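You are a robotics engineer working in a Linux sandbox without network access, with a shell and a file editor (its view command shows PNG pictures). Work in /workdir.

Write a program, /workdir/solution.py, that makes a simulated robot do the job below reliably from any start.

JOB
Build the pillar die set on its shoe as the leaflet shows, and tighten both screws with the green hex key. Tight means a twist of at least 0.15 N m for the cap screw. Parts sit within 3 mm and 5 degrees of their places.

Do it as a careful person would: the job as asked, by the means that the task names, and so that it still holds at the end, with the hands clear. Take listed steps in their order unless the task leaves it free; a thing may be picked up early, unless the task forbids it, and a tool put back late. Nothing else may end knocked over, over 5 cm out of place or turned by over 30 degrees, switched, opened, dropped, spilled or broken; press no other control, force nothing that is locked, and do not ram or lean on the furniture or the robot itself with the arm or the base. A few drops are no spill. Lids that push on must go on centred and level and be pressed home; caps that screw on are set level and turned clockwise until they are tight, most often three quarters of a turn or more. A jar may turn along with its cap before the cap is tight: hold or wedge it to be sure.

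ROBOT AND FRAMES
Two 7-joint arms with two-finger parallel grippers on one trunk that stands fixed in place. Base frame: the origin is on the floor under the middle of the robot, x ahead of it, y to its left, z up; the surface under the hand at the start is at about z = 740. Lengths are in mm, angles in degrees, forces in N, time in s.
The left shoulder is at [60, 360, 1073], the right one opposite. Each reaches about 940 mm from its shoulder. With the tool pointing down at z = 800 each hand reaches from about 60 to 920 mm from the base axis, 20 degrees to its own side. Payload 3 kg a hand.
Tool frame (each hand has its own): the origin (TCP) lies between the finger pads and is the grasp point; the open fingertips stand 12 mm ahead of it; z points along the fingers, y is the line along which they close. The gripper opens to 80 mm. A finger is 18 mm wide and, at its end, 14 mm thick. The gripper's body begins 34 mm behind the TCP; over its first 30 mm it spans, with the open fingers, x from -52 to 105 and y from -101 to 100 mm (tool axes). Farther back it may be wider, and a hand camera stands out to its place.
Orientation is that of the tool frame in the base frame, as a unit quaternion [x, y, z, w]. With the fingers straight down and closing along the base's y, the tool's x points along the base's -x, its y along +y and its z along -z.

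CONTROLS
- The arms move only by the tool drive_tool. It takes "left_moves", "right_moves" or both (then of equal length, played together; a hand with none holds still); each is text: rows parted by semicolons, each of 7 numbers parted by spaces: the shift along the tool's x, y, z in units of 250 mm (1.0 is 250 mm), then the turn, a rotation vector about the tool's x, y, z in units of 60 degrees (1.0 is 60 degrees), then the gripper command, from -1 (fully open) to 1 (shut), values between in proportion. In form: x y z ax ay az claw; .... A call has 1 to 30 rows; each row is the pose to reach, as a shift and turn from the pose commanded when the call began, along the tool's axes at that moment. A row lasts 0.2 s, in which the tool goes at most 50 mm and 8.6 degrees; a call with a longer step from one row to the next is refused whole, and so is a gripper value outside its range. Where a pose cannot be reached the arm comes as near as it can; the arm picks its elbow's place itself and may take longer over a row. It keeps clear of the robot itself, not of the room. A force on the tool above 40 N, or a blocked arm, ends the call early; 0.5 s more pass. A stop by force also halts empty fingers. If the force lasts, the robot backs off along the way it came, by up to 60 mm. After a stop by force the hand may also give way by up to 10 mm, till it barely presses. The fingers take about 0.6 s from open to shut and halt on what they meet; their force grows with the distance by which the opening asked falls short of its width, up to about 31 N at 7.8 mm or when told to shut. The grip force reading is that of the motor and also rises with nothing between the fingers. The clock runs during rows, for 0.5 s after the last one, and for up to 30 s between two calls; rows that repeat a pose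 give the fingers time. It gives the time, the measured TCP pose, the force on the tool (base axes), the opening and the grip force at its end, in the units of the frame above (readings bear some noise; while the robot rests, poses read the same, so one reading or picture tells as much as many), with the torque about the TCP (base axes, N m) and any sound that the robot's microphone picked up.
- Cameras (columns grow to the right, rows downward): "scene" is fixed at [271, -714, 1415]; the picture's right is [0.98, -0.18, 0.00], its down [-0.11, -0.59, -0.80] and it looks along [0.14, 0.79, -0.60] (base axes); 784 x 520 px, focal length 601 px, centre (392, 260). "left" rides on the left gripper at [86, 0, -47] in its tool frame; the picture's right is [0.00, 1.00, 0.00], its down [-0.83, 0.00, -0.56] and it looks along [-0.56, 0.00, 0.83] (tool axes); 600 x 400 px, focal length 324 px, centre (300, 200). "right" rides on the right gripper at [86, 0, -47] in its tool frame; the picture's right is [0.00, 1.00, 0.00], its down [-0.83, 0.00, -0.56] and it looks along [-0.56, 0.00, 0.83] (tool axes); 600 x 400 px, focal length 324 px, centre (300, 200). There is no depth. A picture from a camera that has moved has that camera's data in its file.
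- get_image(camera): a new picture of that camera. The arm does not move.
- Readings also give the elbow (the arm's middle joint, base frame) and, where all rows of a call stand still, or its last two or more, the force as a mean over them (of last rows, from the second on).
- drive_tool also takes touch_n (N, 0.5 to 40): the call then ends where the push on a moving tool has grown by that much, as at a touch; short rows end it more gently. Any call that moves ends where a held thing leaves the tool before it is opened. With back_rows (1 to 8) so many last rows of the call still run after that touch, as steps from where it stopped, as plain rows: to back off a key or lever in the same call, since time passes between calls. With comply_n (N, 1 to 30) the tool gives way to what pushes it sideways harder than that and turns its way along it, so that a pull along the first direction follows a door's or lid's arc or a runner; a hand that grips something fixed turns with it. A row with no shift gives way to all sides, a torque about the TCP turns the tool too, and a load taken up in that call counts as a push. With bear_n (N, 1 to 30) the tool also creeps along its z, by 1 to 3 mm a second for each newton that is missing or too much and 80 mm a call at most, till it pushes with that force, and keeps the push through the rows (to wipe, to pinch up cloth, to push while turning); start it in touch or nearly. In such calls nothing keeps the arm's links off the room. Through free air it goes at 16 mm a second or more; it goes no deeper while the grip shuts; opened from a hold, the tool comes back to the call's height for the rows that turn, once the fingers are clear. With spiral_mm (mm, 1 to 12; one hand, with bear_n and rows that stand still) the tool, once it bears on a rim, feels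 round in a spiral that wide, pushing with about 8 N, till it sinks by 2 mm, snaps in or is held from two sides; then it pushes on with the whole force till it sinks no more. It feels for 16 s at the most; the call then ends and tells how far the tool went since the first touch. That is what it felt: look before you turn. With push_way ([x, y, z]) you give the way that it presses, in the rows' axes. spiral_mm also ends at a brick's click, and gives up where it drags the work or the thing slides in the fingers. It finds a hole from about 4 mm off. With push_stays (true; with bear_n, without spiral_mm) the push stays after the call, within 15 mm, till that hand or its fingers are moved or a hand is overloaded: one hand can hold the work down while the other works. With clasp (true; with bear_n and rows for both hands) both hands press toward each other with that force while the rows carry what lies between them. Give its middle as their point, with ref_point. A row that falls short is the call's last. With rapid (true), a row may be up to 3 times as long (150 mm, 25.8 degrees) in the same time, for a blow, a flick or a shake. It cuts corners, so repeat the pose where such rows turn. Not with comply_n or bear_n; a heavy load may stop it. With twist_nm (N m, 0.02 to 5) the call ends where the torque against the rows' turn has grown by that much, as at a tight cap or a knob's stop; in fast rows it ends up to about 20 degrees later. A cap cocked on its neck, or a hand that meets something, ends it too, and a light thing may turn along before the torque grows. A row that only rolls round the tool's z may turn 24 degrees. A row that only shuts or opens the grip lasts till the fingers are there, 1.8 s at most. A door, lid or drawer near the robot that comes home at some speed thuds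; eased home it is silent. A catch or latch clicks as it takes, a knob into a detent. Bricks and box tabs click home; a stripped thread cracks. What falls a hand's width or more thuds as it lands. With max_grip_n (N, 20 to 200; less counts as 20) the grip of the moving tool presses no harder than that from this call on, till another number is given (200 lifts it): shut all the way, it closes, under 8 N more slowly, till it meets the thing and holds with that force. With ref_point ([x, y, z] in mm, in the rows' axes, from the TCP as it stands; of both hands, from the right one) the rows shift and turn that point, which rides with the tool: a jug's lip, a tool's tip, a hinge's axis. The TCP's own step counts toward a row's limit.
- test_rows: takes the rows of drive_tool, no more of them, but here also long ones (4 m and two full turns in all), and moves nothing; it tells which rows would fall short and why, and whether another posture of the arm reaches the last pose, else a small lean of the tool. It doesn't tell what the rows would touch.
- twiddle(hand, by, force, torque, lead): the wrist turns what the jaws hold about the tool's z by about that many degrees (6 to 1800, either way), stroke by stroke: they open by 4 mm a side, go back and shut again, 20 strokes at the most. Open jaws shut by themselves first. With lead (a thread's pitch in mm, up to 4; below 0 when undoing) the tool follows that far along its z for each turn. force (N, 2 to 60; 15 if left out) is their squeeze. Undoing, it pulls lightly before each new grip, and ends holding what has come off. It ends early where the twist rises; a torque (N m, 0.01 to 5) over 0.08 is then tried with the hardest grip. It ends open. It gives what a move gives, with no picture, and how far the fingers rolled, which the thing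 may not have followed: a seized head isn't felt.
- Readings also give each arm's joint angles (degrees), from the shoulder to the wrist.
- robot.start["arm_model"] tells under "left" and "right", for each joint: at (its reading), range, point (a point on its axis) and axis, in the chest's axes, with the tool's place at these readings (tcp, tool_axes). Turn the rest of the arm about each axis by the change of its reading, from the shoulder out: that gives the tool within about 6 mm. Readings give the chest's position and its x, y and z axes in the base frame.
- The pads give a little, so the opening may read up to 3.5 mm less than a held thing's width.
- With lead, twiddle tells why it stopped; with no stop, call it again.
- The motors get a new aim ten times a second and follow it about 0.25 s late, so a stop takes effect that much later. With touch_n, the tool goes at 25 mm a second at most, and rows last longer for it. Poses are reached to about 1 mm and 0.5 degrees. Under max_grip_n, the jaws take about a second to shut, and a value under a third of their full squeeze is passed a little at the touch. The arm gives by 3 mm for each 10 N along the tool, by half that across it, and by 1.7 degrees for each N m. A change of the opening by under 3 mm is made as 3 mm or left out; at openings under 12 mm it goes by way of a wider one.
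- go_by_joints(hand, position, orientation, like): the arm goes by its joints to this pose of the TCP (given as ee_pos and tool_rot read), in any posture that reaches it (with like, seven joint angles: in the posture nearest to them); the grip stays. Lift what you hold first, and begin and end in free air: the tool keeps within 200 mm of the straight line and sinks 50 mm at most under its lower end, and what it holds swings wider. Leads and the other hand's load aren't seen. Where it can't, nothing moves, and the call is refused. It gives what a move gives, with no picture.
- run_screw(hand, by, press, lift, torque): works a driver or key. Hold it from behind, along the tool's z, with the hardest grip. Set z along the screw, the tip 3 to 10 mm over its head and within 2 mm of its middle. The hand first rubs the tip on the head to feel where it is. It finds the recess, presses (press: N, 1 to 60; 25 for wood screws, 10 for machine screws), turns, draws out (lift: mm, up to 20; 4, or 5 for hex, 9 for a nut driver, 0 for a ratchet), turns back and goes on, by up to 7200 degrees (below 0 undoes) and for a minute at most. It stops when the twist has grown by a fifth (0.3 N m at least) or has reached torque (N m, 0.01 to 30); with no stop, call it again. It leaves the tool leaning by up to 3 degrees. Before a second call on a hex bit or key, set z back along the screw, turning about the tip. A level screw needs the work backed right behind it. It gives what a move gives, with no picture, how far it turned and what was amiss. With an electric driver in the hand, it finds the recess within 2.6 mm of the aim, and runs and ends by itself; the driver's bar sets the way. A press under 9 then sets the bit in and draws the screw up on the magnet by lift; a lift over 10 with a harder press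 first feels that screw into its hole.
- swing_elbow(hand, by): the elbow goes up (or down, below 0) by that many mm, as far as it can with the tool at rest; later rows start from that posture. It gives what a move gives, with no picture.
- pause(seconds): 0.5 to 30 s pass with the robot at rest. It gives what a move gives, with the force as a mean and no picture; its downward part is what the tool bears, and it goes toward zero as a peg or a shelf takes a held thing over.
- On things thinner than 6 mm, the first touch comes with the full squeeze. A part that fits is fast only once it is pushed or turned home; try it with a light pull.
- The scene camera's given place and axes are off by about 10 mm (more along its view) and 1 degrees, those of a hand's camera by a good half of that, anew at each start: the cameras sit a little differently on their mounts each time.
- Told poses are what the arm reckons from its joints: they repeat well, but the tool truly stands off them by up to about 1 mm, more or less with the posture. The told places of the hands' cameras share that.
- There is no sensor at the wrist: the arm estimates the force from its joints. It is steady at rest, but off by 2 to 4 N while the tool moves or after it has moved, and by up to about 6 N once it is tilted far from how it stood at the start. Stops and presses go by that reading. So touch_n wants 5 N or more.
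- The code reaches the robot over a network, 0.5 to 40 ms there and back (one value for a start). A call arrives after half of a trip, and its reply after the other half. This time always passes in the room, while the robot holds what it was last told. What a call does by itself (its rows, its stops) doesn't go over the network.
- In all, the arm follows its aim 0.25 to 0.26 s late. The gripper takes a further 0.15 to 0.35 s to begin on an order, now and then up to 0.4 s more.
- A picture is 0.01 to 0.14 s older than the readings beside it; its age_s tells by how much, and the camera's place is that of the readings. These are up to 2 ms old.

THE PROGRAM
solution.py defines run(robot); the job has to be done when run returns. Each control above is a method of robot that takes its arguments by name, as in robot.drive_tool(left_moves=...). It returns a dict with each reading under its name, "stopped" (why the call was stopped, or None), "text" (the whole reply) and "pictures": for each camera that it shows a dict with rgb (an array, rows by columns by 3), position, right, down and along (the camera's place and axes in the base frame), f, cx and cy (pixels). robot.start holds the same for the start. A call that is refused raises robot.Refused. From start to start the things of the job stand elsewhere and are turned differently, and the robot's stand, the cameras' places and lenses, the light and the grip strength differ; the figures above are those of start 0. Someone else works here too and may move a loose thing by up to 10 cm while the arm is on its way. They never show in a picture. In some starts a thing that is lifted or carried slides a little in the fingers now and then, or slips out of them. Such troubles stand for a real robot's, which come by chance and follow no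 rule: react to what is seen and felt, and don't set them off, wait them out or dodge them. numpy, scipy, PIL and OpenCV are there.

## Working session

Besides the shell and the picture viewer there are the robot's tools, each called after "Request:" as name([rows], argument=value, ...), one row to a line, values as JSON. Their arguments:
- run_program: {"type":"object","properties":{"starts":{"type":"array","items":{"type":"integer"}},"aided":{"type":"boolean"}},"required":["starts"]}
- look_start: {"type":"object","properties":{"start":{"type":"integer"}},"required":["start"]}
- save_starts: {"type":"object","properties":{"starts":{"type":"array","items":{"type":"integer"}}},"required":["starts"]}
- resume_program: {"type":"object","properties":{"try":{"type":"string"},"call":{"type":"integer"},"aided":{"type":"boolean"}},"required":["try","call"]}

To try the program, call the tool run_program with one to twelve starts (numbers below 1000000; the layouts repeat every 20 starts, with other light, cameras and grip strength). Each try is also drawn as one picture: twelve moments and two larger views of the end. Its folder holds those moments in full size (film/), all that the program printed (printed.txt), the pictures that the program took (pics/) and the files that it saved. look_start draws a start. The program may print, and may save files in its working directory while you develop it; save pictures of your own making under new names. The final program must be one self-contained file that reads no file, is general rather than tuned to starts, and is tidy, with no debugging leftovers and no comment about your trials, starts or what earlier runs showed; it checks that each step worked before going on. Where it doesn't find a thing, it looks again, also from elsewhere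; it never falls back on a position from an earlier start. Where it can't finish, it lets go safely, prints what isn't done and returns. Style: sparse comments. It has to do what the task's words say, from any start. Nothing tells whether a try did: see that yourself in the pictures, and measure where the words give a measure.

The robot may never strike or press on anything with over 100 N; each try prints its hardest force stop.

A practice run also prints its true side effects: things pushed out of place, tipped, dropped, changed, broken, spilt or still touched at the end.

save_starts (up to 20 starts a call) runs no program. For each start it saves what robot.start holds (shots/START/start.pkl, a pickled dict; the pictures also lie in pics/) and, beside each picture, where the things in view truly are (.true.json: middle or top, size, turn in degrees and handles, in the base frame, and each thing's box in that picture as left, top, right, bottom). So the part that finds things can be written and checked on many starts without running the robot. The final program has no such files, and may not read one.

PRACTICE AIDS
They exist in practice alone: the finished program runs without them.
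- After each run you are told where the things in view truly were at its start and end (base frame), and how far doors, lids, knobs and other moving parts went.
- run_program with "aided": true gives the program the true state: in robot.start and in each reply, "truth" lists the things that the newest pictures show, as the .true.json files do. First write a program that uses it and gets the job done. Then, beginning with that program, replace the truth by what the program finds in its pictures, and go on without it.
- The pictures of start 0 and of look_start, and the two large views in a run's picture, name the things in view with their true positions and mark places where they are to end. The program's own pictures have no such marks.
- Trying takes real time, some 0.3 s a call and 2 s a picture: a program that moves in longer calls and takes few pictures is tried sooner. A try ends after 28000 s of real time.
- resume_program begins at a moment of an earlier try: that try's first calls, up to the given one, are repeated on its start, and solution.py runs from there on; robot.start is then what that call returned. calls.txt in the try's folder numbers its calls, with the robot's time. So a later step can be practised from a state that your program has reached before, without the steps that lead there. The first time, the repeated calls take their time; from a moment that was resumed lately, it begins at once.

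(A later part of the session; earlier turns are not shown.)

```bash
cd /workdir/dev; cat lg.sh; ./lg.sh 018_start81 'PLAN|TROUBLE|NO WAY|PUSH|HOLD|absent|lowered|confirm|Trace' 220 | tail -50
```

```text
#!/bin/bash
# lg.sh run [pattern]
grep -vE ' (left|right) t |picture|travel|adjust cams|racked|calibrated| board | leaflet ' /workdir/runs/$1/log.txt | sed -E 's/array//g; s/ +/ /g; s/\[ /[/g; s/ \]/]/g' | grep -E "${2:-.}" | cut -c1-${3:-230}
 149.4 c59 PLAN dowel on the left [101.93 143.11 22.91] 0.0 fit 1.1 l g0.8 w10 pick 1.0 0/ 45 o24 place 0.2 0/ 0 [-25 27 30] t0
 206.4 c80 lowered dowel on the left to 30.8 aim 30.5 F [-0.4 0.5 -0.9] off [0.3 0.21]
 218.4 c88 confirm dowel on the left 0.59 [-24.98 27.04 29.99] lean [-0.26 0.14] yaw 0.0 profile [(30, 0.59), (33, 0.56), (36, 0.49), (40, 0.47), (42, 0.47)]
 218.8 c88 PLAN dowel on the right [102.07 176.88 23.59] 0.0 fit 1.7 l g0.8 w10 pick 1.2 18/ -45 o24 place 0.6 18/ -75 [-25 -27 30] t0
 265.7 c111 lowered dowel on the right to 31.4 aim 30.5 F [-2.2 1. 1.5] off [-0.07 -0.11]
 275.1 c119 confirm dowel on the right 0.65 [-25.29 -26.74 30.64] lean [0.19 0.06] yaw 0.0 profile [(31, 0.65), (34, 0.54), (36, 0.54), (39, 0.51), (43, 0.48)]
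 276.1 c119 PLAN die plate [-46.21 295.52 4.98] 15.0 fit 1.6 l g0.7 w52 pick 1.5 15/ 34 o66 place 0.1 0/ -90 [-25 0 28] t0
 320.7 c141 lowered die plate to 28.3 aim 28.0 F [-0.5 0.3 -2.1] off [0.28 0.55]
 330.0 c149 confirm die plate 0.64 [-25.15 0.39 28.33] lean [-0.15 -0.09] yaw 0.3 profile [(28, 0.64), (28, 0.63), (34, 0.32), (37, 0.35), (39, 0.3)]
 332.8 c149 PLAN die button [-127.34 -44. 9.99] 0.0 fit 3.2 l g1.6 w22 pick 1.9 -0/ -28 o36 place 1.4 0/-135 [-25 0 38] t0
 371.6 c170 lowered die button to 38.1 aim 38.0 F [1.3 0.2 -1.4] off [0.17 -0.29]
 380.9 c178 confirm die button 0.72 [-24.95 0.34 32.57] lean [-0.5 -0.33] yaw -0.0 profile [(33, 0.72), (35, 0.55), (38, 0.31), (42, 0.27), (42, 0.25)]
 383.6 c178 PLAN stripper bridge [-64.02 -258.19 9.09] 0.0 fit 1.2 r g0.8 w28 pick 0.9 -0/ 84 o42 place 0.3 0/ 90 [-25 0 43] t0
 396.0 c183 TROUBLE the stripper bridge is not where it was
 413.7 c194 PLAN stripper bridge [-1.98 -250.96 9.02] 0.0 fit 2.5 r g0.7 w28 pick 1.6 24/-113 o42 place 0.9 24/ -90 [-25 0 43] t0
 471.4 c216 lowered stripper bridge to 43.7 aim 43.0 F [-0.9 0.1 3.] off [0.2 0.27]
 484.5 c224 confirm stripper bridge 0.76 [-25.07 0.05 43.42] lean [0.53 0.16] yaw 0.3 profile [(43, 0.76), (43, 0.76), (49, 0.43), (51, 0.4), (56, 0.33)]
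 485.9 c224 PLAN guide pillar on the left [102.43 216.86 56.37] 0.0 fit 1.2 l g1.0 w16 pick 1.1 0/ -90 o30 place 0.2 0/ 150 [-25 64 59] t0
 543.0 c246 lowered guide pillar on the left to 60.4 aim 59.0 F [-0.7 0.6 3.1] off [0.68 -0.54]
 555.2 c254 confirm guide pillar on the left 0.73 [-25.33 63.88 59.1] lean [0.13 -0.13] yaw 0.0 profile [(59, 0.73), (61, 0.68), (64, 0.67), (69, 0.64), (71, 0.62)]
 555.5 c254 PLAN guide pillar on the right [102.65 261.96 56.61] 0.0 fit 1.3 l g1.0 w16 pick 1.2 0/ 165 o30 place 0.2 0/ 135 [-25 -64 59] t0
 601.2 c277 lowered guide pillar on the right to 58.8 aim 59.0 F [-0.2 0.9 -3.5] off [0.15 -0.01]
 609.8 c285 confirm guide pillar on the right 0.73 [-25.13 -63.89 58.73] lean [0.34 -0.24] yaw 0.0 profile [(59, 0.73), (62, 0.66), (65, 0.68), (68, 0.66), (70, 0.67)]
 625.2 c285 PLAN spring on the left [-71.25 159.32 25.01] 0.0 fit 3.2 l g1.1 w30 pick 1.3 -0/-124 o44 place 1.9 -0/ -90 [-26 64 69] t0
 692.6 c307 lowered spring on the left to 69.1 aim 68.8 F [-0.6 0.9 0.3] off [0.11 0.27]
 704.5 c315 confirm spring on the left 0.71 [-25.34 64.59 47.67] lean [-0.08 -0.09] yaw -0.0 profile [(47, 0.7), (48, 0.71), (54, 0.53), (56, 0.52), (58, 0.5)]
 708.7 c315 PLAN spring on the right [-17.11 146.3 25.03] 0.0 fit 2.8 l g0.9 w30 pick 1.0 -0/-122 o44 place 1.8 -0/ -45 [-25 -64 69] t0
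 781.0 c337 lowered spring on the right to 69.0 aim 68.8 F [0.3 0.3 -0.3] off [0.58 0.54]
 792.3 c345 confirm spring on the right 0.74 [-24.84 -63.34 47.49] lean [-0.77 0.66] yaw 0.0 profile [(47, 0.74), (47, 0.74), (51, 0.54), (54, 0.5), (59, 0.45)]
 793.7 c345 PLAN guide bush on the left [-172.1 280.35 1.65] 98.0 fit 6.5 r g0.9 w24 pick 3.9 50/-178 o38 place 2.6 -47/ 120 [-26 64 87] t1
 858.8 c367 lowered guide bush on the left to 88.0 aim 87.0 F [-2.8 1.4 4.6] off [0.43 0.35]
 871.0 c375 confirm guide bush on the left 0.58 [-24.82 64.09 87.18] lean [-0.29 0.99] yaw 0.0 profile [(87, 0.58), (90, 0.38), (93, 0.43), (96, 0.31), (99, 0.25)]
 872.3 c375 PLAN guide bush on the right [-165.73 105.27 1.65] 98.0 fit 6.5 r g0.9 w24 pick 4.0 50/ 179 o38 place 2.5 -47/ 120 [-25 -64 87] t1
 951.1 c398 lowered guide bush on the right to 88.0 aim 87.0 F [-1.6 -0.3 2.] off [0.01 -0.5]
 963.0 c406 confirm guide bush on the right 0.57 [-24.64 -64.43 87.08] lean [-0.36 2.35] yaw 0.0 profile [(87, 0.57), (90, 0.4), (93, 0.44), (96, 0.31), (99, 0.25)]
 969.6 c406 PLAN blue top plate [77.11 13.05 6.94] 0.0 SET DOWN 11.6 l g9.2 w66 pick 9.9 -26/-120 o80 place 1.8 -26/ -89 [17 163 7] t0
1004.6 c419 TROUBLE the blue top plate could not be lifted
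1032.2 c431 PLAN blue top plate [72.7 10.29 6.94] 0.0 SET DOWN 10.8 l g8.1 w66 pick 8.8 26/ 50 o80 place 2.0 26/ 3 [-18 165 7] t0
1060.7 c440 TROUBLE the blue top plate slipped out
1082.7 c450 PLAN blue top plate [71.34 9.93 6.99] 0.0 SET DOWN 11.0 l g7.0 w66 pick 8.9 -26/-130 o74 place 2.1 -26/ -88 [17 163 7] t0
1109.5 c459 TROUBLE the blue top plate slipped out
1130.3 c469 PLAN blue top plate [68.46 10.32 6.93] 0.0 SET DOWN 13.2 l g11.2 w66 pick 11.6 12/ 50 o80 place 1.6 12/ 0 [-18 165 7] t0
1161.4 c479 TROUBLE the blue top plate slipped out
1180.5 c488 PLAN blue top plate [71.14 19.2 6.92] 0.0 SET DOWN 11.6 l g9.1 w59 pick 10.0 12/ 60 o73 place 1.6 12/-110 [17 198 7] t0
1225.9 c501 TROUBLE the left arm was stopped on its way
1255.6 c507 Traceback (most recent call last):
Traceback (most recent call last):
```

View /workdir/runs/018_start81/film.png

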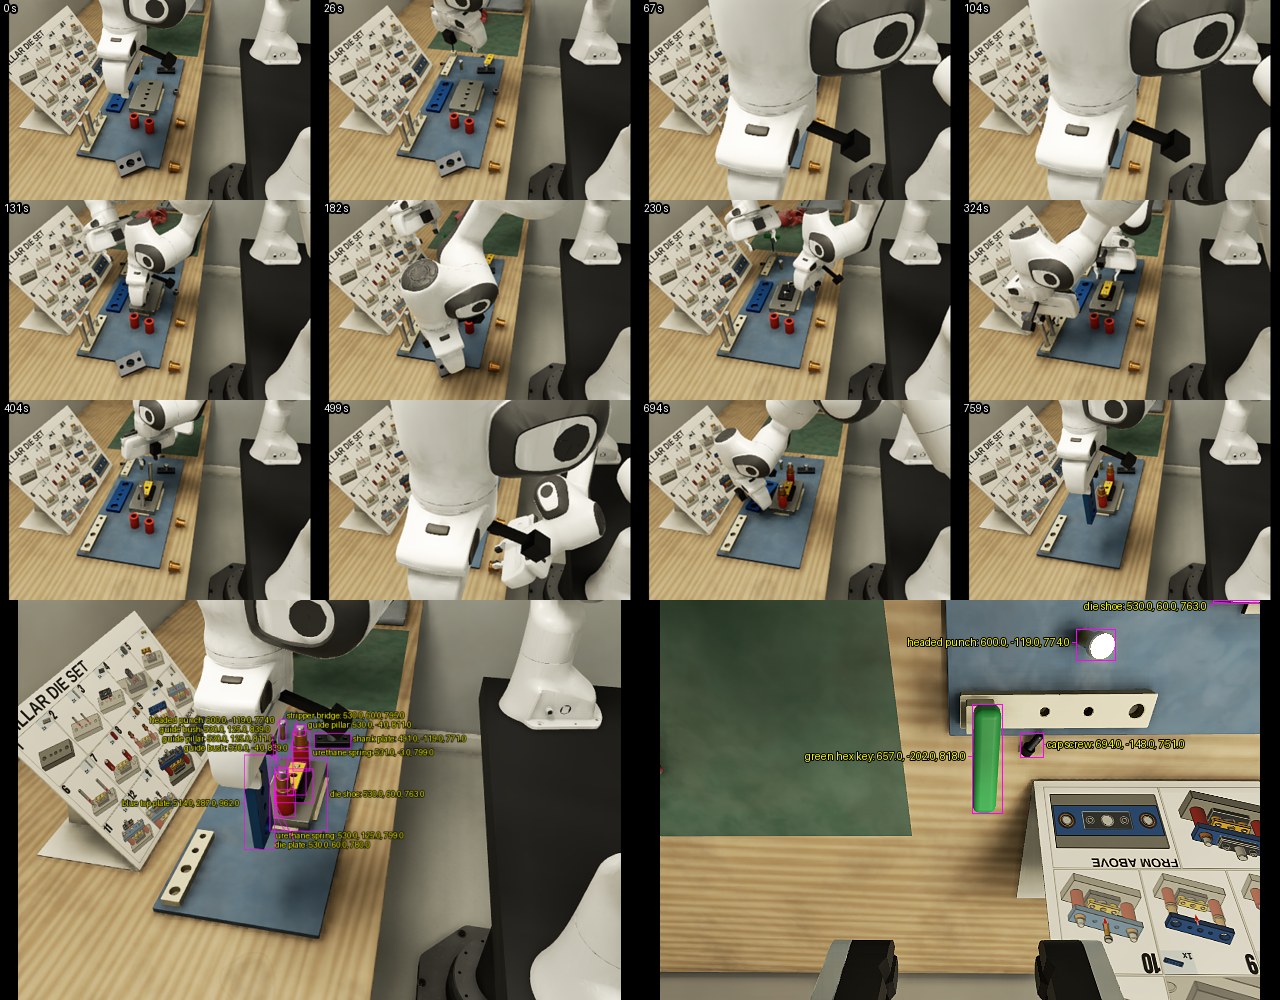

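```bash
cd /workdir/dev; ./lg.sh 018_start83 'PLAN|TROUBLE|NO WAY|PUSH|HOLD|absent|lowered|confirm|Trace|spot|gripped|stopped at' 200 | tail -90
```

```text
1202.5 c625 lowered dowel on the left to 39.0 aim 30.5 F [-7.81 -2.4 10.09] off [-3.02 0.55]
1225.3 c632 stopped at 41.6
1302.5 c633 lowered dowel on the left to 40.2 aim 30.5 F [6.5 4.79 6.31] off [-3.42 -2.71]
1335.7 c640 stopped at 37.0
1387.9 c641 lowered dowel on the left to 34.9 aim 30.5 F [7.4 1.89 7.41] off [-9.1 -3.01]
1399.8 c649 confirm dowel on the left 0.54 [-25.15 27.17 31.23] lean [0.89 -0.11] yaw 0.0 profile [(31, 0.54), (32, 0.53), (38, 0.45), (38, 0.45), (40, 0.4)]
1400.4 c649 PLAN dowel on the right [125.71 603.86 9.47] 2.0 fit 1.1 l g0.8 w10 pick 0.9 2/ -92 o24 place 0.2 0/-150 [-25 -27 30] t0
1406.9 c655 TROUBLE the dowel is not where it was
1419.7 c664 spot dowel 0.4 (([249.44, 616.11, -7.1]), 90.0) [181, 182, 183]
1441.8 c680 spot dowel 0.3 (([-243.18, 337.45, 10.18]), 14.4) [181, 182, 183, 184, 185, 186, 187, 188]
1478.3 c696 spot dowel 0.27 (([-230.59, 152.52, 12.69]), 9.8) [181, 182, 183, 184, 185, 186, 187, 188, 189, 190, 191, 192, 193]
1492.4 c702 spot dowel 0.35 (([-219.86, 559.76, -7.1]), 90.0) [194, 195]
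1505.2 c708 spot dowel 0.55 (([126.06, 603.97, 9.41]), 1.8) [196, 197]
1505.7 c708 PLAN dowel on the right [126.06 603.97 9.41] 2.0 fit 1.2 l g0.8 w10 pick 1.1 -2/ 76 o24 place 0.2 0/-150 [-25 -27 30] t0
1513.4 c712 TROUBLE the dowel is not where it was
1529.3 c721 spot dowel 0.38 (([0.84, 640.95, 12.61]), 13.1) [199, 200, 201]
1560.8 c737 spot dowel 0.44 (([-215.68, -171.48, -7.1]), 90.0) [199, 200, 201, 202, 203, 204, 205, 206]
1589.0 c753 spot dowel 0.32 (([-218.95, -54.68, -10.05]), 89.7) [199, 200, 201, 202, 203, 204, 205, 206, 207, 208, 209, 210, 211]
1604.6 c759 spot dowel 0.33 (([122.59, 605.92, 7.86]), 8.8) [212, 213]
1617.7 c765 spot dowel 0.54 (([126.15, 603.91, 9.41]), 1.8) [214, 215]
1618.2 c765 PLAN dowel on the right [126.15 603.91 9.41] 2.0 fit 1.1 l g0.8 w10 pick 1.0 2/ -44 o24 place 0.2 0/-150 [-25 -27 30] t0
1623.8 c769 TROUBLE the dowel is not where it was
1637.1 c778 spot dowel 0.38 (([263.76, 618.7 , 10.5]), 0.0) [217, 218, 219]
1665.9 c794 spot dowel 0.39 (([-218.82, -32.35, -9.86]), 89.2) [217, 218, 219, 220, 221, 222, 223, 224]
1696.0 c810 spot dowel 0.36 (([-218.84, -38.14, -9.58]), 89.0) [217, 218, 219, 220, 221, 222, 223, 224, 225, 226, 227, 228, 229]
1708.7 c816 spot dowel 0.35 (([-219.77, 562.28, -7.1]), 90.0) [230, 231]
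1721.4 c822 spot dowel 0.53 (([126.22, 603.92, 9.35]), 1.8) [232, 233]
1722.0 c822 PLAN dowel on the right [126.22 603.92 9.35] 2.0 fit 1.2 l g0.8 w10 pick 1.1 -2/ 29 o24 place 0.2 0/-150 [-25 -27 30] t0
1734.2 c830 gripped dowel want 10 got 0.0 off [0.15 0.33 -0.14]
1738.4 c834 TROUBLE the dowel could not be lifted
1756.2 c844 spot dowel 0.32 (([169.87, 645.69, -7.1]), 90.0) [235, 236, 237]
1787.8 c860 spot dowel 0.44 (([-215.72, -33.83, -7.1]), 90.0) [235, 236, 237, 238, 239, 240, 241, 242]
1816.6 c876 spot dowel 0.34 (([-218.69, -52.57, -9.66]), 89.7) [235, 236, 237, 238, 239, 240, 241, 242, 243, 244, 245, 246, 247]
1826.2 c882 spot dowel 0.35 (([-219.75, 568.55, -7.1]), 90.0) [248, 249]
1836.4 c888 spot dowel 0.53 (([125.97, 603.83, 9.2]), 2.0) [250, 251]
1837.0 c888 PLAN dowel on the right [125.97 603.83 9.2] 2.0 fit 1.2 l g0.8 w10 pick 1.0 2/-148 o24 place 0.2 0/-150 [-25 -27 30] t0
1846.2 c896 gripped dowel want 10 got 0.0 off [-0.5 0.12 0.22]
1850.5 c900 TROUBLE the dowel could not be lifted
1867.3 c910 spot dowel 0.41 (([295.78, 618.89, 11.13]), 5.4) [253, 254, 255]
1897.2 c926 spot dowel 0.41 (([-219.25, 369.96, -9.47]), 89.6) [253, 254, 255, 256, 257, 258, 259, 260]
1922.2 c942 spot dowel 0.41 (([-219.25, 369.96, -9.47]), 89.6) [253, 254, 255, 256, 257, 258, 259, 260, 261, 262, 263, 264, 265]
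1932.2 c948 spot dowel 0.36 (([-219.86, 571.02, -7.1]), 90.0) [266, 267]
1942.0 c954 spot dowel 0.53 (([125.37, 603.81, 9.46]), 1.7) [268, 269]
1942.6 c954 PLAN dowel on the right [125.37 603.81 9.46] 2.0 fit 1.6 l g0.8 w10 pick 1.4 -2/ 116 o24 place 0.2 0/-150 [-25 -27 30] t0
1952.3 c962 gripped dowel want 10 got 0.0 off [-0.4 0.03 -0.22]
1955.9 c966 TROUBLE the dowel could not be lifted
1969.8 c976 spot dowel 0.37 (([138.19, 625.85, -7.14]), 78.9) [271, 272, 273]
1996.0 c992 spot dowel 0.45 (([-215.58, -34.93, -7.1]), 90.0) [271, 272, 273, 274, 275, 276, 277, 278]
2019.2 c1008 spot dowel 0.33 (([-218.62, -57.02, -9.74]), 88.9) [271, 272, 273, 274, 275, 276, 277, 278, 279, 280, 281, 282, 283]
2030.5 c1014 spot dowel 0.32 (([-191.76, 604.14, -10.56]), 89.9) [284, 285]
2039.7 c1020 spot dowel 0.54 (([126.11, 604.04, 8.82]), 1.9) [286, 287]
2041.6 c1020 PLAN dowel on the right [126.11 604.04 8.82] 2.0 fit 1.8 l g0.8 w10 pick 1.7 2/ -4 o24 place 0.2 0/-150 [-25 -27 30] t0
2051.0 c1028 gripped dowel want 10 got 0.0 off [0.59 -0.1 -0.22]
2053.8 c1032 TROUBLE the dowel could not be lifted
2070.3 c1042 spot dowel 0.26 (([296.65, 639.12, -7.1]), 90.0) [289, 290, 291]
2096.0 c1058 spot dowel 0.4 (([-215.87, -236.91, -7.1]), 90.0) [289, 290, 291, 292, 293, 294, 295, 296]
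2118.9 c1074 spot dowel 0.33 (([-218.75, -53.92, -9.76]), 89.8) [289, 290, 291, 292, 293, 294, 295, 296, 297, 298, 299, 300, 301]
2130.7 c1080 spot dowel 0.56 (([-1.94, 619.83, -4.51]), 77.7) [302, 303]
2131.2 c1080 PLAN dowel on the right [-1.94 619.83 -4.51] 78.0 fit 5.0 l g1.5 w10 pick 3.2 42/ 97 o24 place 1.8 -36/-150 [-25 -27 30] t0
2140.8 c1088 gripped dowel want 10 got 0.0 off [0.08 -0.06 0.08]
2144.8 c1092 TROUBLE the dowel could not be lifted
2162.3 c1102 spot dowel 0.4 (([138.03, 635.1 , 10.35]), 2.6) [305, 306, 307]
2191.7 c1118 spot dowel 0.42 (([-213.63, -236.93, -4.88]), 82.6) [305, 306, 307, 308, 309, 310, 311, 312]
2217.7 c1134 spot dowel 0.35 (([-219.11, -1.69, -9.99]), 89.4) [305, 306, 307, 308, 309, 310, 311, 312, 313, 314, 315, 316, 317]
2229.0 c1140 spot dowel 0.56 (([-1.41, 620.06, -5.26]), 80.1) [318, 319]
2229.5 c1140 PLAN dowel on the right [-1.41 620.06 -5.26] 80.0 fit 5.6 l g1.6 w10 pick 3.0 -32/ -84 o24 place 2.7 48/ 15 [-25 -27 30] t0
2241.9 c1148 gripped dowel want 10 got 0.0 off [-0.14 -0.75 -0.1]
2244.9 c1152 TROUBLE the dowel could not be lifted
2259.3 c1162 spot dowel 0.45 (([114.63, 639.74, 9.99]), 5.1) [321, 322, 323]
2283.8 c1178 spot dowel 0.39 (([-219.35, 366.41, -9.62]), 89.7) [321, 322, 323, 324, 325, 326, 327, 328]
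2305.8 c1194 spot dowel 0.39 (([-219.35, 366.41, -9.62]), 89.7) [321, 322, 323, 324, 325, 326, 327, 328, 329, 330, 331, 332, 333]
2315.2 c1200 spot dowel 0.57 (([-1.77, 620.06, -5.18]), 80.3) [334, 335]
2317.8 c1200 PLAN dowel on the right [-1.77 620.06 -5.18] 80.0 fit 8.3 l g2.1 w10 pick 6.4 44/ 96 o24 place 1.8 -36/-150 [-25 -27 30] t0
2328.1 c1208 gripped dowel want 10 got 0.0 off [-0.25 0.19 -0.09]
2331.5 c1212 TROUBLE the dowel could not be lifted
2345.9 c1222 spot dowel 0.52 (([181.84, 633.69, 10.5]), 0.0) [337, 338, 339]
2346.3 c1222 PLAN dowel on the right [181.84 633.69 10.5] 0.0 fit 1.5 l g0.8 w10 pick 1.3 -0/-146 o24 place 0.2 0/-150 [-25 -27 30] t0
2355.7 c1230 gripped dowel want 10 got 0.0 off [-0.14 -0.66 -0.37]
2359.0 c1234 TROUBLE the dowel could not be lifted
2373.4 c1244 spot dowel 0.34 (([239.09, 637.8 , 10.5]), 0.0) [341, 342, 343]
2397.2 c1260 spot dowel 0.39 (([-218.77, 394.06, -9.11]), 89.9) [341, 342, 343, 344, 345, 346, 347, 348]
2419.7 c1276 spot dowel 0.39 (([-219.39, 372.14, -9.81]), 90.0) [341, 342, 343, 344, 345, 346, 347, 348, 349, 350, 351, 352, 353]
2428.9 c1282 spot dowel 0.34 (([-220.02, 563.5 , -7.1]), 90.0) [354, 355]
2439.2 c1288 spot dowel 0.46 (([268.2 , 604.08, 8.88]), 2.8) [356, 357]
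2447.4 c1294 spot dowel 0.25 (([-236.87, -403.56, -7.1]), 90.0) [358, 359]
2458.8 c1300 spot dowel 0.49 (([10.41, -295.67, -0.]), 90.0) [360, 361]
2461.7 c1300 PLAN dowel on the right [10.41 -295.67 -0.] 90.0 SET DOWN 20.8 r g5.1 w45 pick 5.3 -12/ 90 o59 place 15.5 -12/ 61 [-84 -165 5] t90
2475.0 c1309 gripped dowel want 45.1 got 0.0 off [-0.02 -0.02 0.2]
2478.4 c1313 TROUBLE the dowel could not be lifted
2479.6 c1314 Traceback (most recent call last):
```

```bash
cd /workdir/dev; for r in 86 90; do echo == $r; grep -A22 Traceback ../runs/018_start$r/log.txt | cut -c1-200 | head -30; ./lg.sh 018_start$r 'PLAN|TROUBLE|NO WAY|PUSH|HOLD|absent|SCREW|  S | key|bias' 260 | tail -8; done
```

```text
== 86
2206.2 c741 Traceback (most recent call last):
  File "solution.py", line 2160, in run
    job.carry_out()
    ~~~~~~~~~~~~~^^
  File "solution.py", line 2145, in carry_out
    self.driver.tighten(*self.steps[-2:])
    ~~~~~~~~~~~~~~~~~~~^^^^^^^^^^^^^^^^^^
  File "solution.py", line 2116, in tighten
    self.drive(step, leave)
    ~~~~~~~~~~^^^^^^^^^^^^^
  File "solution.py", line 2100, in drive
    held_fast = entered and self.stroke(screw, self.proud(step), not leave)
                            ~~~~~~~~~~~^^^^^^^^^^^^^^^^^^^^^^^^^^^^^^^^^^^^
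  File "solution.py", line 2065, in stroke
    stopped = free > 30 and arm.roll(free, 23, self.tip, bear_n=6, twist_nm=0.5)
                            ~~~~~~~~^^^^^^^^^^^^^^^^^^^^^^^^^^^^^^^^^^^^^^^^^^^^
  File "solution.py", line 955, in roll
    return self.rows(rows, ref_point=pivot.tolist(), **options)['stopped']
           ~~~~~~~~~^^^^^^^^^^^^^^^^^^^^^^^^^^^^^^^^^^^^^^^^^^^
  File "solution.py", line 928, in rows
    return self.read(self.robot.drive_tool(**{self.side + '_moves': text}, **options))
                     ~~~~~~~~~~~~~~~~~~~~~^^^^^^^^^^^^^^^^^^^^^^^^^^^^^^^^^^^^^^^^^^^
  File "solution.py", line 2210, in call
1974.8 c708 key 0.77 [3.6 -0.26 90.93] 132
1975.3 c708 SCREW cap screw on the right [-24.36 -26.23 104.86] proud 5.32 error [-0.15 0.16 -0.04] [(([-24.47, 0.5 , 85.16]), -0.2), (([-23.99, 0.62, 111.35]), -0.2)]
2042.5 c718 key 0.73 [4.07 -0.31 91.16] 134
2042.9 c718 SCREW cap screw on the right [-24.7 -26.46 103.82] proud 4.24 error [-0.11 -0.02 0.15] [(([-24.41, 0.23, 85.14]), -0.4), (([-24.11, 0.55, 111.38]), -0.3)]
2109.8 c728 key 0.71 [4.73 -0.54 91.01] 136
2110.3 c728 SCREW cap screw on the right [-24.73 -26.55 102.75] proud 3.13 error [-0.14 -0.37 0.05] [(([-24.44, 0.22, 85.11]), -0.3), (([-24.16, 0.57, 111.42]), -0.3)]
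2186.6 c738 key 0.72 [5.49 -0.51 90.75] 138
2187.0 c738 SCREW cap screw on the right [-24.75 -26.51 101.61] proud 1.96 error [-0.16 -0.41 0.12] [(([-24.47, 0.25, 85.08]), -0.4), (([-24.18, 0.62, 111.45]), -0.3)]
== 90
2262.9 c771 Traceback (most recent call last):
  File "solution.py", line 2160, in run
    job.carry_out()
    ~~~~~~~~~~~~~^^
  File "solution.py", line 2145, in carry_out
    self.driver.tighten(*self.steps[-2:])
    ~~~~~~~~~~~~~~~~~~~^^^^^^^^^^^^^^^^^^
  File "solution.py", line 2116, in tighten
    self.drive(step, leave)
    ~~~~~~~~~~^^^^^^^^^^^^^
  File "solution.py", line 2100, in drive
    held_fast = entered and self.stroke(screw, self.proud(step), not leave)
                            ~~~~~~~~~~~^^^^^^^^^^^^^^^^^^^^^^^^^^^^^^^^^^^^
  File "solution.py", line 2065, in stroke
    stopped = free > 30 and arm.roll(free, 23, self.tip, bear_n=6, twist_nm=0.5)
                            ~~~~~~~~^^^^^^^^^^^^^^^^^^^^^^^^^^^^^^^^^^^^^^^^^^^^
  File "solution.py", line 955, in roll
    return self.rows(rows, ref_point=pivot.tolist(), **options)['stopped']
           ~~~~~~~~~^^^^^^^^^^^^^^^^^^^^^^^^^^^^^^^^^^^^^^^^^^^
  File "solution.py", line 928, in rows
    return self.read(self.robot.drive_tool(**{self.side + '_moves': text}, **options))
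                     ~~~~~~~~~~~~~~~~~~~~~^^^^^^^^^^^^^^^^^^^^^^^^^^^^^^^^^^^^^^^^^^^
  File "solution.py", line 2210, in call
2027.7 c727 key 0.77 [3.58 0.18 90.09] 134
2028.2 c727 SCREW cap screw on the right [-25.28 -27.29 106.1] proud 6.54 error [-0.09 0.35 0.16] [(([-25.96, -0.84, 85.21]), 0.0), (([-25.64, 0.09, 111.36]), -0.8)]
2092.4 c737 key 0.73 [4.59 -0.47 89.65] 136
2092.8 c737 SCREW cap screw on the right [-25.87 -27.61 104.14] proud 4.54 error [-0.43 0.02 -0.13] [(([-26.02, -0.88, 85.2]), 0.0), (([-25.67, 0.09, 111.4]), -0.9)]
2162.1 c747 key 0.69 [5.48 -0.41 89.46] 138
2162.6 c747 SCREW cap screw on the right [-26.08 -27.73 102.96] proud 3.34 error [-0.29 0.23 -0.27] [(([-26.11, -0.85, 85.22]), 0.0), (([-25.71, 0.02, 111.42]), -0.9)]
2227.6 c762 key 0.72 [5.59 0.13 89.45] 140
2228.1 c762 SCREW cap screw on the right [-25.83 -27.79 103.49] proud 3.86 error [-0.11 -0.12 0.31] [(([-26.14, -0.89, 85.24]), -0.1), (([-25.74, 0. , 111.43]), -0.9)]
```

```bash
cd /workdir/dev; ./lg.sh 018_start83 'PLAN|TROUBLE|NO WAY|PUSH|HOLD|absent|lowered|confirm|Trace|spot|gripped|stopped at|sighted|gauged|in hand|refit' 200 | sed -n 14,100p
```

```text
 171.6 c64 sighted dowel 0.62 [-0.02 -0.11 0.27 0.05 -0.11 0.01] 19
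 178.9 c68 gripped dowel want 10 got 9.1 off [-0.34 -0.66 0.19]
 188.0 c71 TROUBLE the dowel slipped out
 197.5 c77 confirm dowel on the left 0.07 [-25.34 27.19 30.56] lean [0.22 -0.04] yaw 0.0 profile [(31, 0.07), (34, 0.08), (37, 0.08), (39, 0.07), (42, 0.07)]
 206.4 c83 confirm dowel on the left 0.08 [-25.29 27.25 30.42] lean [0.34 -0.04] yaw 0.0 profile [(30, 0.08), (35, 0.08), (37, 0.1), (39, 0.08), (42, 0.08)]
 224.2 c92 spot dowel 0 None [24, 25, 26]
 247.8 c108 spot dowel 0.39 (([-217.56, -207.65, -8.77]), 89.4) [24, 25, 26, 27, 28, 29, 30, 31]
 274.1 c124 spot dowel 0.47 (([258.81, -202.63, 7.22]), 80.8) [24, 25, 26, 27, 28, 29, 30, 31, 32, 33, 34, 35, 36]
 288.5 c130 spot dowel 0.37 (([-219.87, 570.62, -7.1]), 90.0) [37, 38]
 300.8 c136 spot dowel 0.49 (([141.25, 616.13, 10.5]), 0.0) [39, 40]
 301.2 c136 PLAN dowel on the left [141.25 616.13 10.5] 0.0 fit 1.0 l g0.8 w10 pick 0.9 0/ -75 o24 place 0.2 0/-150 [-25 27 30] t0
 306.3 c140 sighted dowel 0.05 [-0.59 1.24 -0.06 0.18 0.15 0.] 41
 306.3 c140 TROUBLE the dowel is not where it was
 320.6 c149 spot dowel 0.37 (([303. , 620.24, 4.5]), 59.5) [42, 43, 44]
 345.1 c166 spot dowel 0.38 (([-218.91, 18.88, -9.88]), 88.7) [42, 43, 44, 45, 46, 47, 48, 49]
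 370.3 c182 spot dowel 0.37 (([-219.09, -21.87, -9.95]), 89.8) [42, 43, 44, 45, 46, 47, 48, 49, 50, 51, 52, 53, 54]
 381.4 c188 spot dowel 0.33 (([-190.03, 603.99, -10.21]), 89.9) [55, 56]
 392.0 c194 spot dowel 0.51 (([128.04, 610.86, 10.5]), 0.0) [57, 58]
 392.4 c194 PLAN dowel on the left [128.04 610.86 10.5] 0.0 fit 1.2 l g0.8 w10 pick 1.0 -0/ 72 o24 place 0.2 0/-150 [-25 27 30] t0
 400.4 c198 sighted dowel 0.38 [2.31 2.97 0.17 0.37 -0.3 -0.] 59
 405.6 c202 gripped dowel want 10 got 0.0 off [-0.46 -0.11 0.45]
 409.4 c206 TROUBLE the dowel could not be lifted
 424.9 c216 spot dowel 0.45 (([220.31, 624. , -0.08]), 72.6) [60, 61, 62]
 452.8 c232 spot dowel 0.45 (([-215.69, -79.99, -7.1]), 90.0) [60, 61, 62, 63, 64, 65, 66, 67]
 478.9 c248 spot dowel 0.33 (([-218.65, -50.38, -9.5]), 89.7) [60, 61, 62, 63, 64, 65, 66, 67, 68, 69, 70, 71, 72]
 489.9 c254 spot dowel 0.32 (([-189.78, 604.27, -10.58]), 90.0) [73, 74]
 501.9 c260 spot dowel 0.53 (([125.55, 604.25, 8.86]), 1.8) [75, 76]
 502.3 c260 PLAN dowel on the left [125.55 604.25 8.86] 2.0 fit 1.2 l g0.8 w10 pick 1.0 2/-107 o24 place 0.2 0/-150 [-25 27 30] t0
 507.6 c264 sighted dowel 0.02 [-1.13 0.48 -0.01 0.16 0.32 0.07] 77
 513.0 c268 gripped dowel want 10 got 0.0 off [0.21 0.07 -0.42]
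 516.8 c272 TROUBLE the dowel could not be lifted
 532.4 c282 spot dowel 0.37 (([211.86, 625.06, 10.5]), 0.0) [78, 79, 80]
 555.8 c298 spot dowel 0.27 (([-233.48, 27.43, 0.81]), 59.4) [78, 79, 80, 81, 82, 83, 84, 85]
 577.1 c314 spot dowel 0 None [78, 79, 80, 81, 82, 83, 84, 85, 86, 87, 88, 89, 90]
 587.6 c320 spot dowel 0.41 (([47.15, 620.04, -4.35]), 78.0) [91, 92]
 598.6 c326 spot dowel 0.54 (([126.05, 603.97, 9.22]), 1.8) [93, 94]
 599.1 c326 PLAN dowel on the left [126.05 603.97 9.22] 2.0 fit 1.2 l g0.8 w10 pick 1.0 2/ -46 o24 place 0.2 0/-150 [-25 27 30] t0
 604.0 c330 sighted dowel 0.06 [0.18 -0.18 0.01 -0.07 -0.1 -0.02] 95
 607.6 c334 gripped dowel want 10 got 0.0 off [0.25 0.19 0.11]
 611.0 c338 TROUBLE the dowel could not be lifted
 625.6 c348 spot dowel 0.38 (([264.09, 618.52, 10.5]), 0.0) [96, 97, 98]
 651.3 c364 spot dowel 0.37 (([-218.99, 11.93, -10.11]), 88.9) [96, 97, 98, 99, 100, 101, 102, 103]
 676.3 c380 spot dowel 0.35 (([-218.95, -32.34, -9.7]), 88.6) [96, 97, 98, 99, 100, 101, 102, 103, 104, 105, 106, 107, 108]
 686.1 c386 spot dowel 0.38 (([-219.67, 570.65, -7.1]), 90.0) [109, 110]
 698.2 c392 spot dowel 0.54 (([125.67, 603.85, 8.9]), 2.0) [111, 112]
 698.9 c392 PLAN dowel on the left [125.67 603.85 8.9] 2.0 fit 1.1 l g0.8 w10 pick 1.0 -2/ 20 o24 place 0.2 0/-150 [-25 27 30] t0
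 705.2 c396 sighted dowel 0.39 [0.62 -0.09 0.06 -1.36 -0.4 -0.16] 113
 709.5 c400 gripped dowel want 10 got 0.0 off [-0.05 0.19 0.2]
 713.9 c404 TROUBLE the dowel could not be lifted
 728.5 c414 spot dowel 0.34 (([122.35, 642.41, -11.59]), 88.7) [114, 115, 116]
 754.8 c430 spot dowel 0.44 (([-215.73, -34.09, -7.1]), 90.0) [114, 115, 116, 117, 118, 119, 120, 121]
 784.3 c447 spot dowel 0.34 (([-219.42, -1.81, -10.32]), 89.8) [114, 115, 116, 117, 118, 119, 120, 121, 122, 123, 124, 125, 126]
 796.2 c453 spot dowel 0.33 (([-219.95, 563.97, -7.1]), 90.0) [127, 128]
 807.1 c459 spot dowel 0.54 (([125.94, 603.72, 9.58]), 2.0) [129, 130]
 807.9 c459 PLAN dowel on the left [125.94 603.72 9.58] 2.0 fit 1.2 l g0.8 w10 pick 1.1 2/-162 o24 place 0.2 0/-150 [-25 27 30] t0
 814.2 c463 sighted dowel 0.11 [-2.96 -0.39 0.14 -3.3 0.01 0.] 131
 818.4 c467 gripped dowel want 10 got 0.0 off [0.06 0.11 -0.32]
 821.7 c471 TROUBLE the dowel could not be lifted
 837.0 c481 spot dowel 0.42 (([295.7 , 618.33, 10.5]), 0.0) [132, 133, 134]
 862.5 c498 spot dowel 0.28 (([-232.99, 27.48, 1.69]), 60.5) [132, 133, 134, 135, 136, 137, 138, 139]
 885.3 c514 spot dowel 0 None [132, 133, 134, 135, 136, 137, 138, 139, 140, 141, 142, 143, 144]
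 898.3 c520 spot dowel 0.35 (([-219.92, 566.83, -7.1]), 90.0) [145, 146]
 910.8 c526 spot dowel 0.54 (([126.01, 604.04, 9.32]), 1.7) [147, 148]
 911.6 c526 PLAN dowel on the left [126.01 604.04 9.32] 2.0 fit 1.4 l g0.8 w10 pick 1.3 -2/ 121 o24 place 0.2 0/-150 [-25 27 30] t0
 921.1 c530 sighted dowel 0.04 [0.27 -0.83 -0.04 -0.17 -0.04 -0.01] 149
 926.8 c534 gripped dowel want 10 got 0.0 off [0.08 0.05 0.13]
 931.1 c538 TROUBLE the dowel could not be lifted
 948.0 c548 spot dowel 0.4 (([296.43, 639.62, 10.5]), 0.0) [150, 151, 152]
 972.9 c564 spot dowel 0.44 (([-215.8 , -35.14, -7.1]), 90.0) [150, 151, 152, 153, 154, 155, 156, 157]
 999.3 c580 spot dowel 0.35 (([-218.42, -57.03, -9.38]), 89.4) [150, 151, 152, 153, 154, 155, 156, 157, 158, 159, 160, 161, 162]
1015.2 c586 spot dowel 0.4 (([-219.76, 568.43, -7.1]), 90.0) [163, 164]
1027.9 c592 spot dowel 0.53 (([125.71, 603.86, 9.47]), 1.8) [165, 166]
1031.7 c592 PLAN dowel on the left [102.16 177.22 23.19] 0.0 fit 1.8 l g0.8 w10 pick 1.2 18/-135 o24 place 0.6 18/-150 [-25 27 30] t0
1042.3 c597 sighted dowel 0.66 [-0.3 -0.22 0.01 0.05 0.44 0.01] 167
1051.3 c601 gripped dowel want 10 got 9.1 off [0.03 -0.31 0.01]
1075.7 c610 in hand 0.49 [1.78 0.32 2.3 0.38 -1.44 0.13]
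1076.9 c610 refit []
1076.9 c610 gauged [0.46, 0.55] [-3.64 -1.37 -1.98 -0.67 0.54 -0.21] [0.0, -0.89] [97, 242]
1093.3 c615 in hand 0.46 [3.74 0.33 -0.44 -0.19 -0.15 -0.06]
1094.2 c615 refit []
1094.2 c615 gauged [0.41, 0.68] [0.18 -0. 11.17 -0.12 -4.89 -0.03] [-0.0, -0.88] [106, 245]
1110.3 c617 lowered dowel on the left to 40.4 aim 30.5 F [0.7 0.1 1.2] off [0.23 0.02]
1124.9 c622 in hand 0.45 [-0.26 0.34 1.11 0.23 1.05 0.09]
1125.7 c622 refit []
1125.7 c622 gauged [0.6, 0.46] [-4.54 -0.32 -4.14 1.26 1.15 0.49] [-0.0, -0.88] [106, 245]
1138.7 c624 stopped at 47.2
1202.5 c625 lowered dowel on the left to 39.0 aim 30.5 F [-7.81 -2.4 10.09] off [-3.02 0.55]
```

View /workdir/runs/018_start83/film.png

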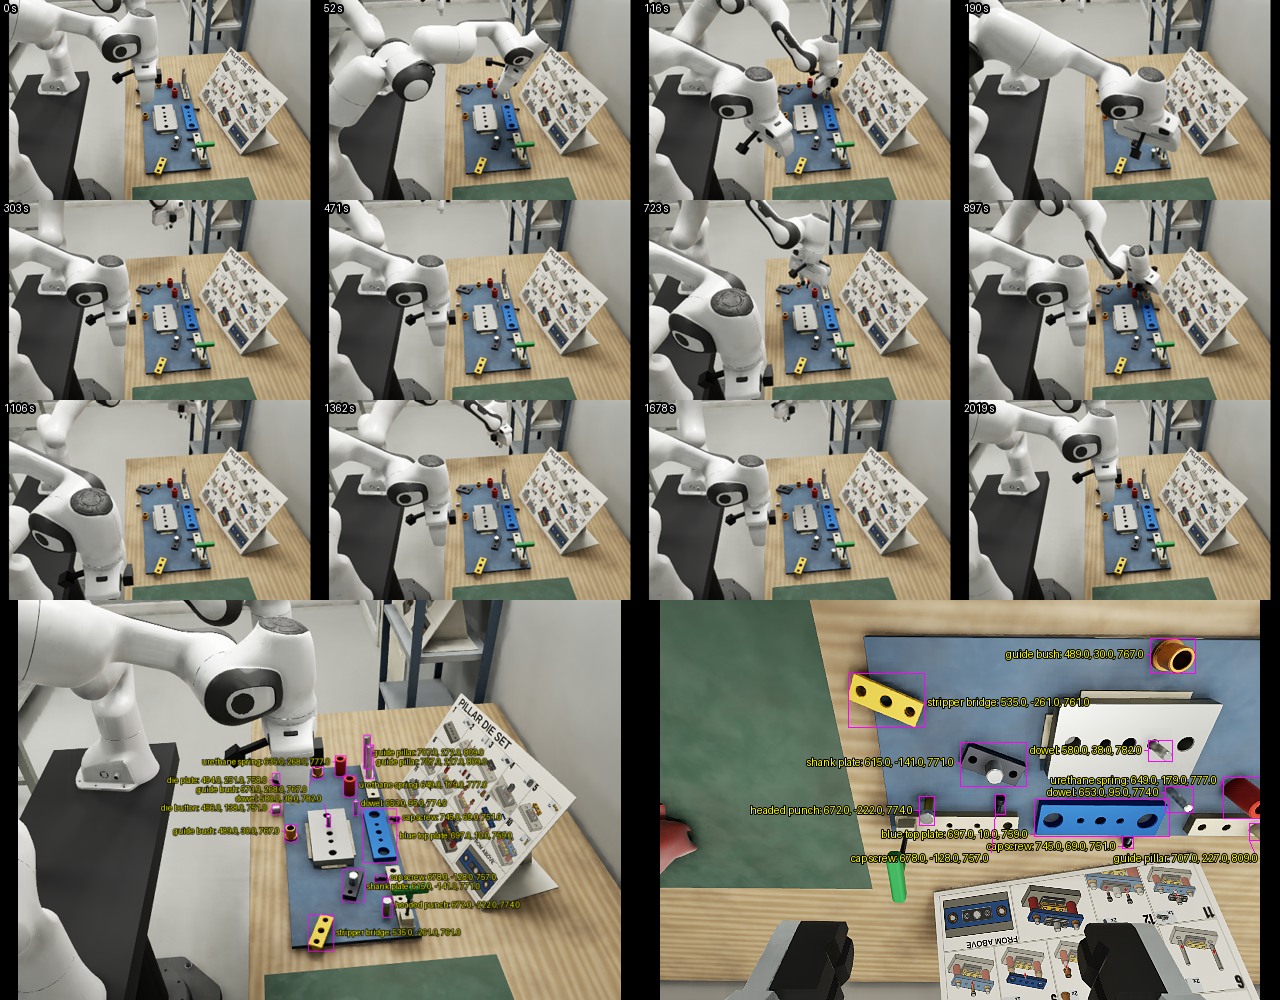

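```bash
cd /workdir/dev; ./lg.sh 018_start88 'PLAN|TROUBLE|NO WAY|PUSH|HOLD|absent|lowered|confirm|Trace|spot|gripped|stopped at' 190 | grep -n "" | awk -F: '/PLAN punch/{f=1} f' | cut -d: -f2- | head -48
```

```text
1471.3 c501 PLAN punch [-154.02 -263.49 -3.56] 83.0 fit 7.0 l g2.0 w18 pick 3.9 35/ 170 o32 place 3.1 -48/-179 [-25 0 86] t0
1479.4 c506 absent cap screw [-134.95 -234.4 -0.98] [105]
1479.5 c506 TROUBLE something has moved near the punch
1520.4 c517 spot cap screw 0.77 (([-141.4 , -232.11, -6.52]), 82.2) [106, 107, 108]
1522.4 c517 PLAN punch [-154.02 -263.49 -3.56] 83.0 fit 8.9 l g1.9 w18 pick 4.0 -23/ -10 o32 place 4.9 60/ -14 [-25 0 90] t0
1544.2 c526 gripped punch want 17.8 got 16.6 off [0.59 0.71 -0.1]
1607.8 c542 lowered punch to 113.1 aim 99.5 F [0. 0.4 1.3] off [0.07 -0.99]
1629.4 c549 stopped at 113.5
1766.8 c550 lowered punch to 87.1 aim 102.8 F [-1.1 1.5 1.2] off [-3.36 0.98]
1788.2 c558 confirm punch 0.42 [-24.48 0.89 79.32] lean [0.06 0.14] yaw 0.4 profile [(79, 0.42), (80, 0.38), (83, 0.24), (88, 0.18), (91, 0.08)]
1799.9 c565 confirm punch 0.42 [-24.46 0.93 79.59] lean [0.24 0.24] yaw 0.4 profile [(79, 0.42), (80, 0.42), (83, 0.26), (87, 0.2), (91, 0.18)]
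1802.5 c565 PLAN shank plate [20.08 -264.17 19.] 0.0 fit 3.8 l g2.3 w20 pick 3.3 -18/ 2 o34 place 0.6 -18/ 179 [-25 0 111] t0
1826.9 c574 gripped shank plate want 20 got 19.6 off [-0.44 -0.43 0.15]
1866.8 c586 lowered shank plate to 123.3 aim 111.0 F [-0.8 -1.59 -2.4] off [0.3 0.09]
1879.7 c593 stopped at 123.2
1993.4 c594 lowered shank plate to 122.9 aim 111.0 F [-1.3 -2.22 7.09] off [-0. 0.73]
2017.2 c601 stopped at 123.0
2116.1 c602 lowered shank plate to 122.3 aim 111.0 F [-3.8 -0.22 7.6] off [1.12 0.]
2134.0 c609 stopped at 122.9
2248.7 c610 lowered shank plate to 122.8 aim 111.0 F [1.1 -0.11 5.] off [-1.37 -0.25]
2248.7 c610 TROUBLE the shank plate does not go in
2288.3 c630 spot shank plate 0.85 (([-23.4 , 166.16, 19.04]), 0.0) [130, 131, 132]
2288.6 c630 PLAN shank plate [-23.4 166.16 19.04] 0.0 fit 1.4 l g0.7 w30 pick 0.9 -0/ -60 o44 place 0.4 0/ -91 [-25 -1 111] t0
2305.3 c639 gripped shank plate want 30 got 29.8 off [0.28 0.39 0.39]
2335.6 c651 lowered shank plate to 123.7 aim 111.6 F [-0. 0.2 -1.6] off [0.54 -0.6]
2352.5 c658 stopped at 123.5
2450.3 c659 lowered shank plate to 123.2 aim 111.6 F [1.5 0.59 5.6] off [0.18 0.2]
2469.2 c666 stopped at 123.5
2582.2 c667 lowered shank plate to 123.4 aim 111.7 F [0.5 1.08 6.8] off [-0.12 -0.53]
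2615.2 c674 stopped at 123.2
2714.9 c675 lowered shank plate to 123.0 aim 111.4 F [-3.7 -1.92 5.5] off [0.44 -0.11]
2714.9 c675 TROUBLE the shank plate does not go in
2756.2 c696 spot shank plate 0.78 (([-22.08, 165.01, 19.04]), 0.0) [143, 144, 145]
2756.6 c696 PLAN shank plate [-22.08 165.01 19.04] 0.0 fit 1.4 r g0.7 w30 pick 1.0 -0/ 121 o44 place 0.3 0/ 90 [-25 -2 111] t0
2774.2 c706 gripped shank plate want 30 got 29.8 off [0.09 0.19 0.06]
2807.0 c718 lowered shank plate to 123.8 aim 111.9 F [1.5 2. -1.5] off [0.22 0.13]
2822.6 c725 stopped at 124.0
2930.2 c726 lowered shank plate to 123.9 aim 111.9 F [0.01 1.69 5.2] off [1.04 0.89]
2967.9 c733 stopped at 123.8
3081.4 c734 lowered shank plate to 123.7 aim 111.7 F [1.81 -0.31 5.] off [0.85 1.1]
3117.3 c741 stopped at 123.9
3241.5 c742 lowered shank plate to 123.7 aim 111.9 F [3.11 0.69 5.2] off [-0.54 0.07]
3241.5 c742 TROUBLE the shank plate does not go in
3280.4 c763 spot shank plate 0.75 (([-23.67, -166.61, 19.]), 0.0) [156, 157, 158]
3281.5 c763 PLAN shank plate [-23.67 -166.61 19.] 0.0 fit 2.3 r g0.9 w30 pick 1.5 18/ -60 o44 place 0.9 18/ -90 [-23 -2 111] t0
3298.6 c772 gripped shank plate want 30 got 29.8 off [-0.3 0.1 0.26]
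3332.9 c784 lowered shank plate to 123.8 aim 111.0 F [2.2 -0.1 -2.] off [0.42 -0.34]
3352.9 c791 stopped at 124.0
```

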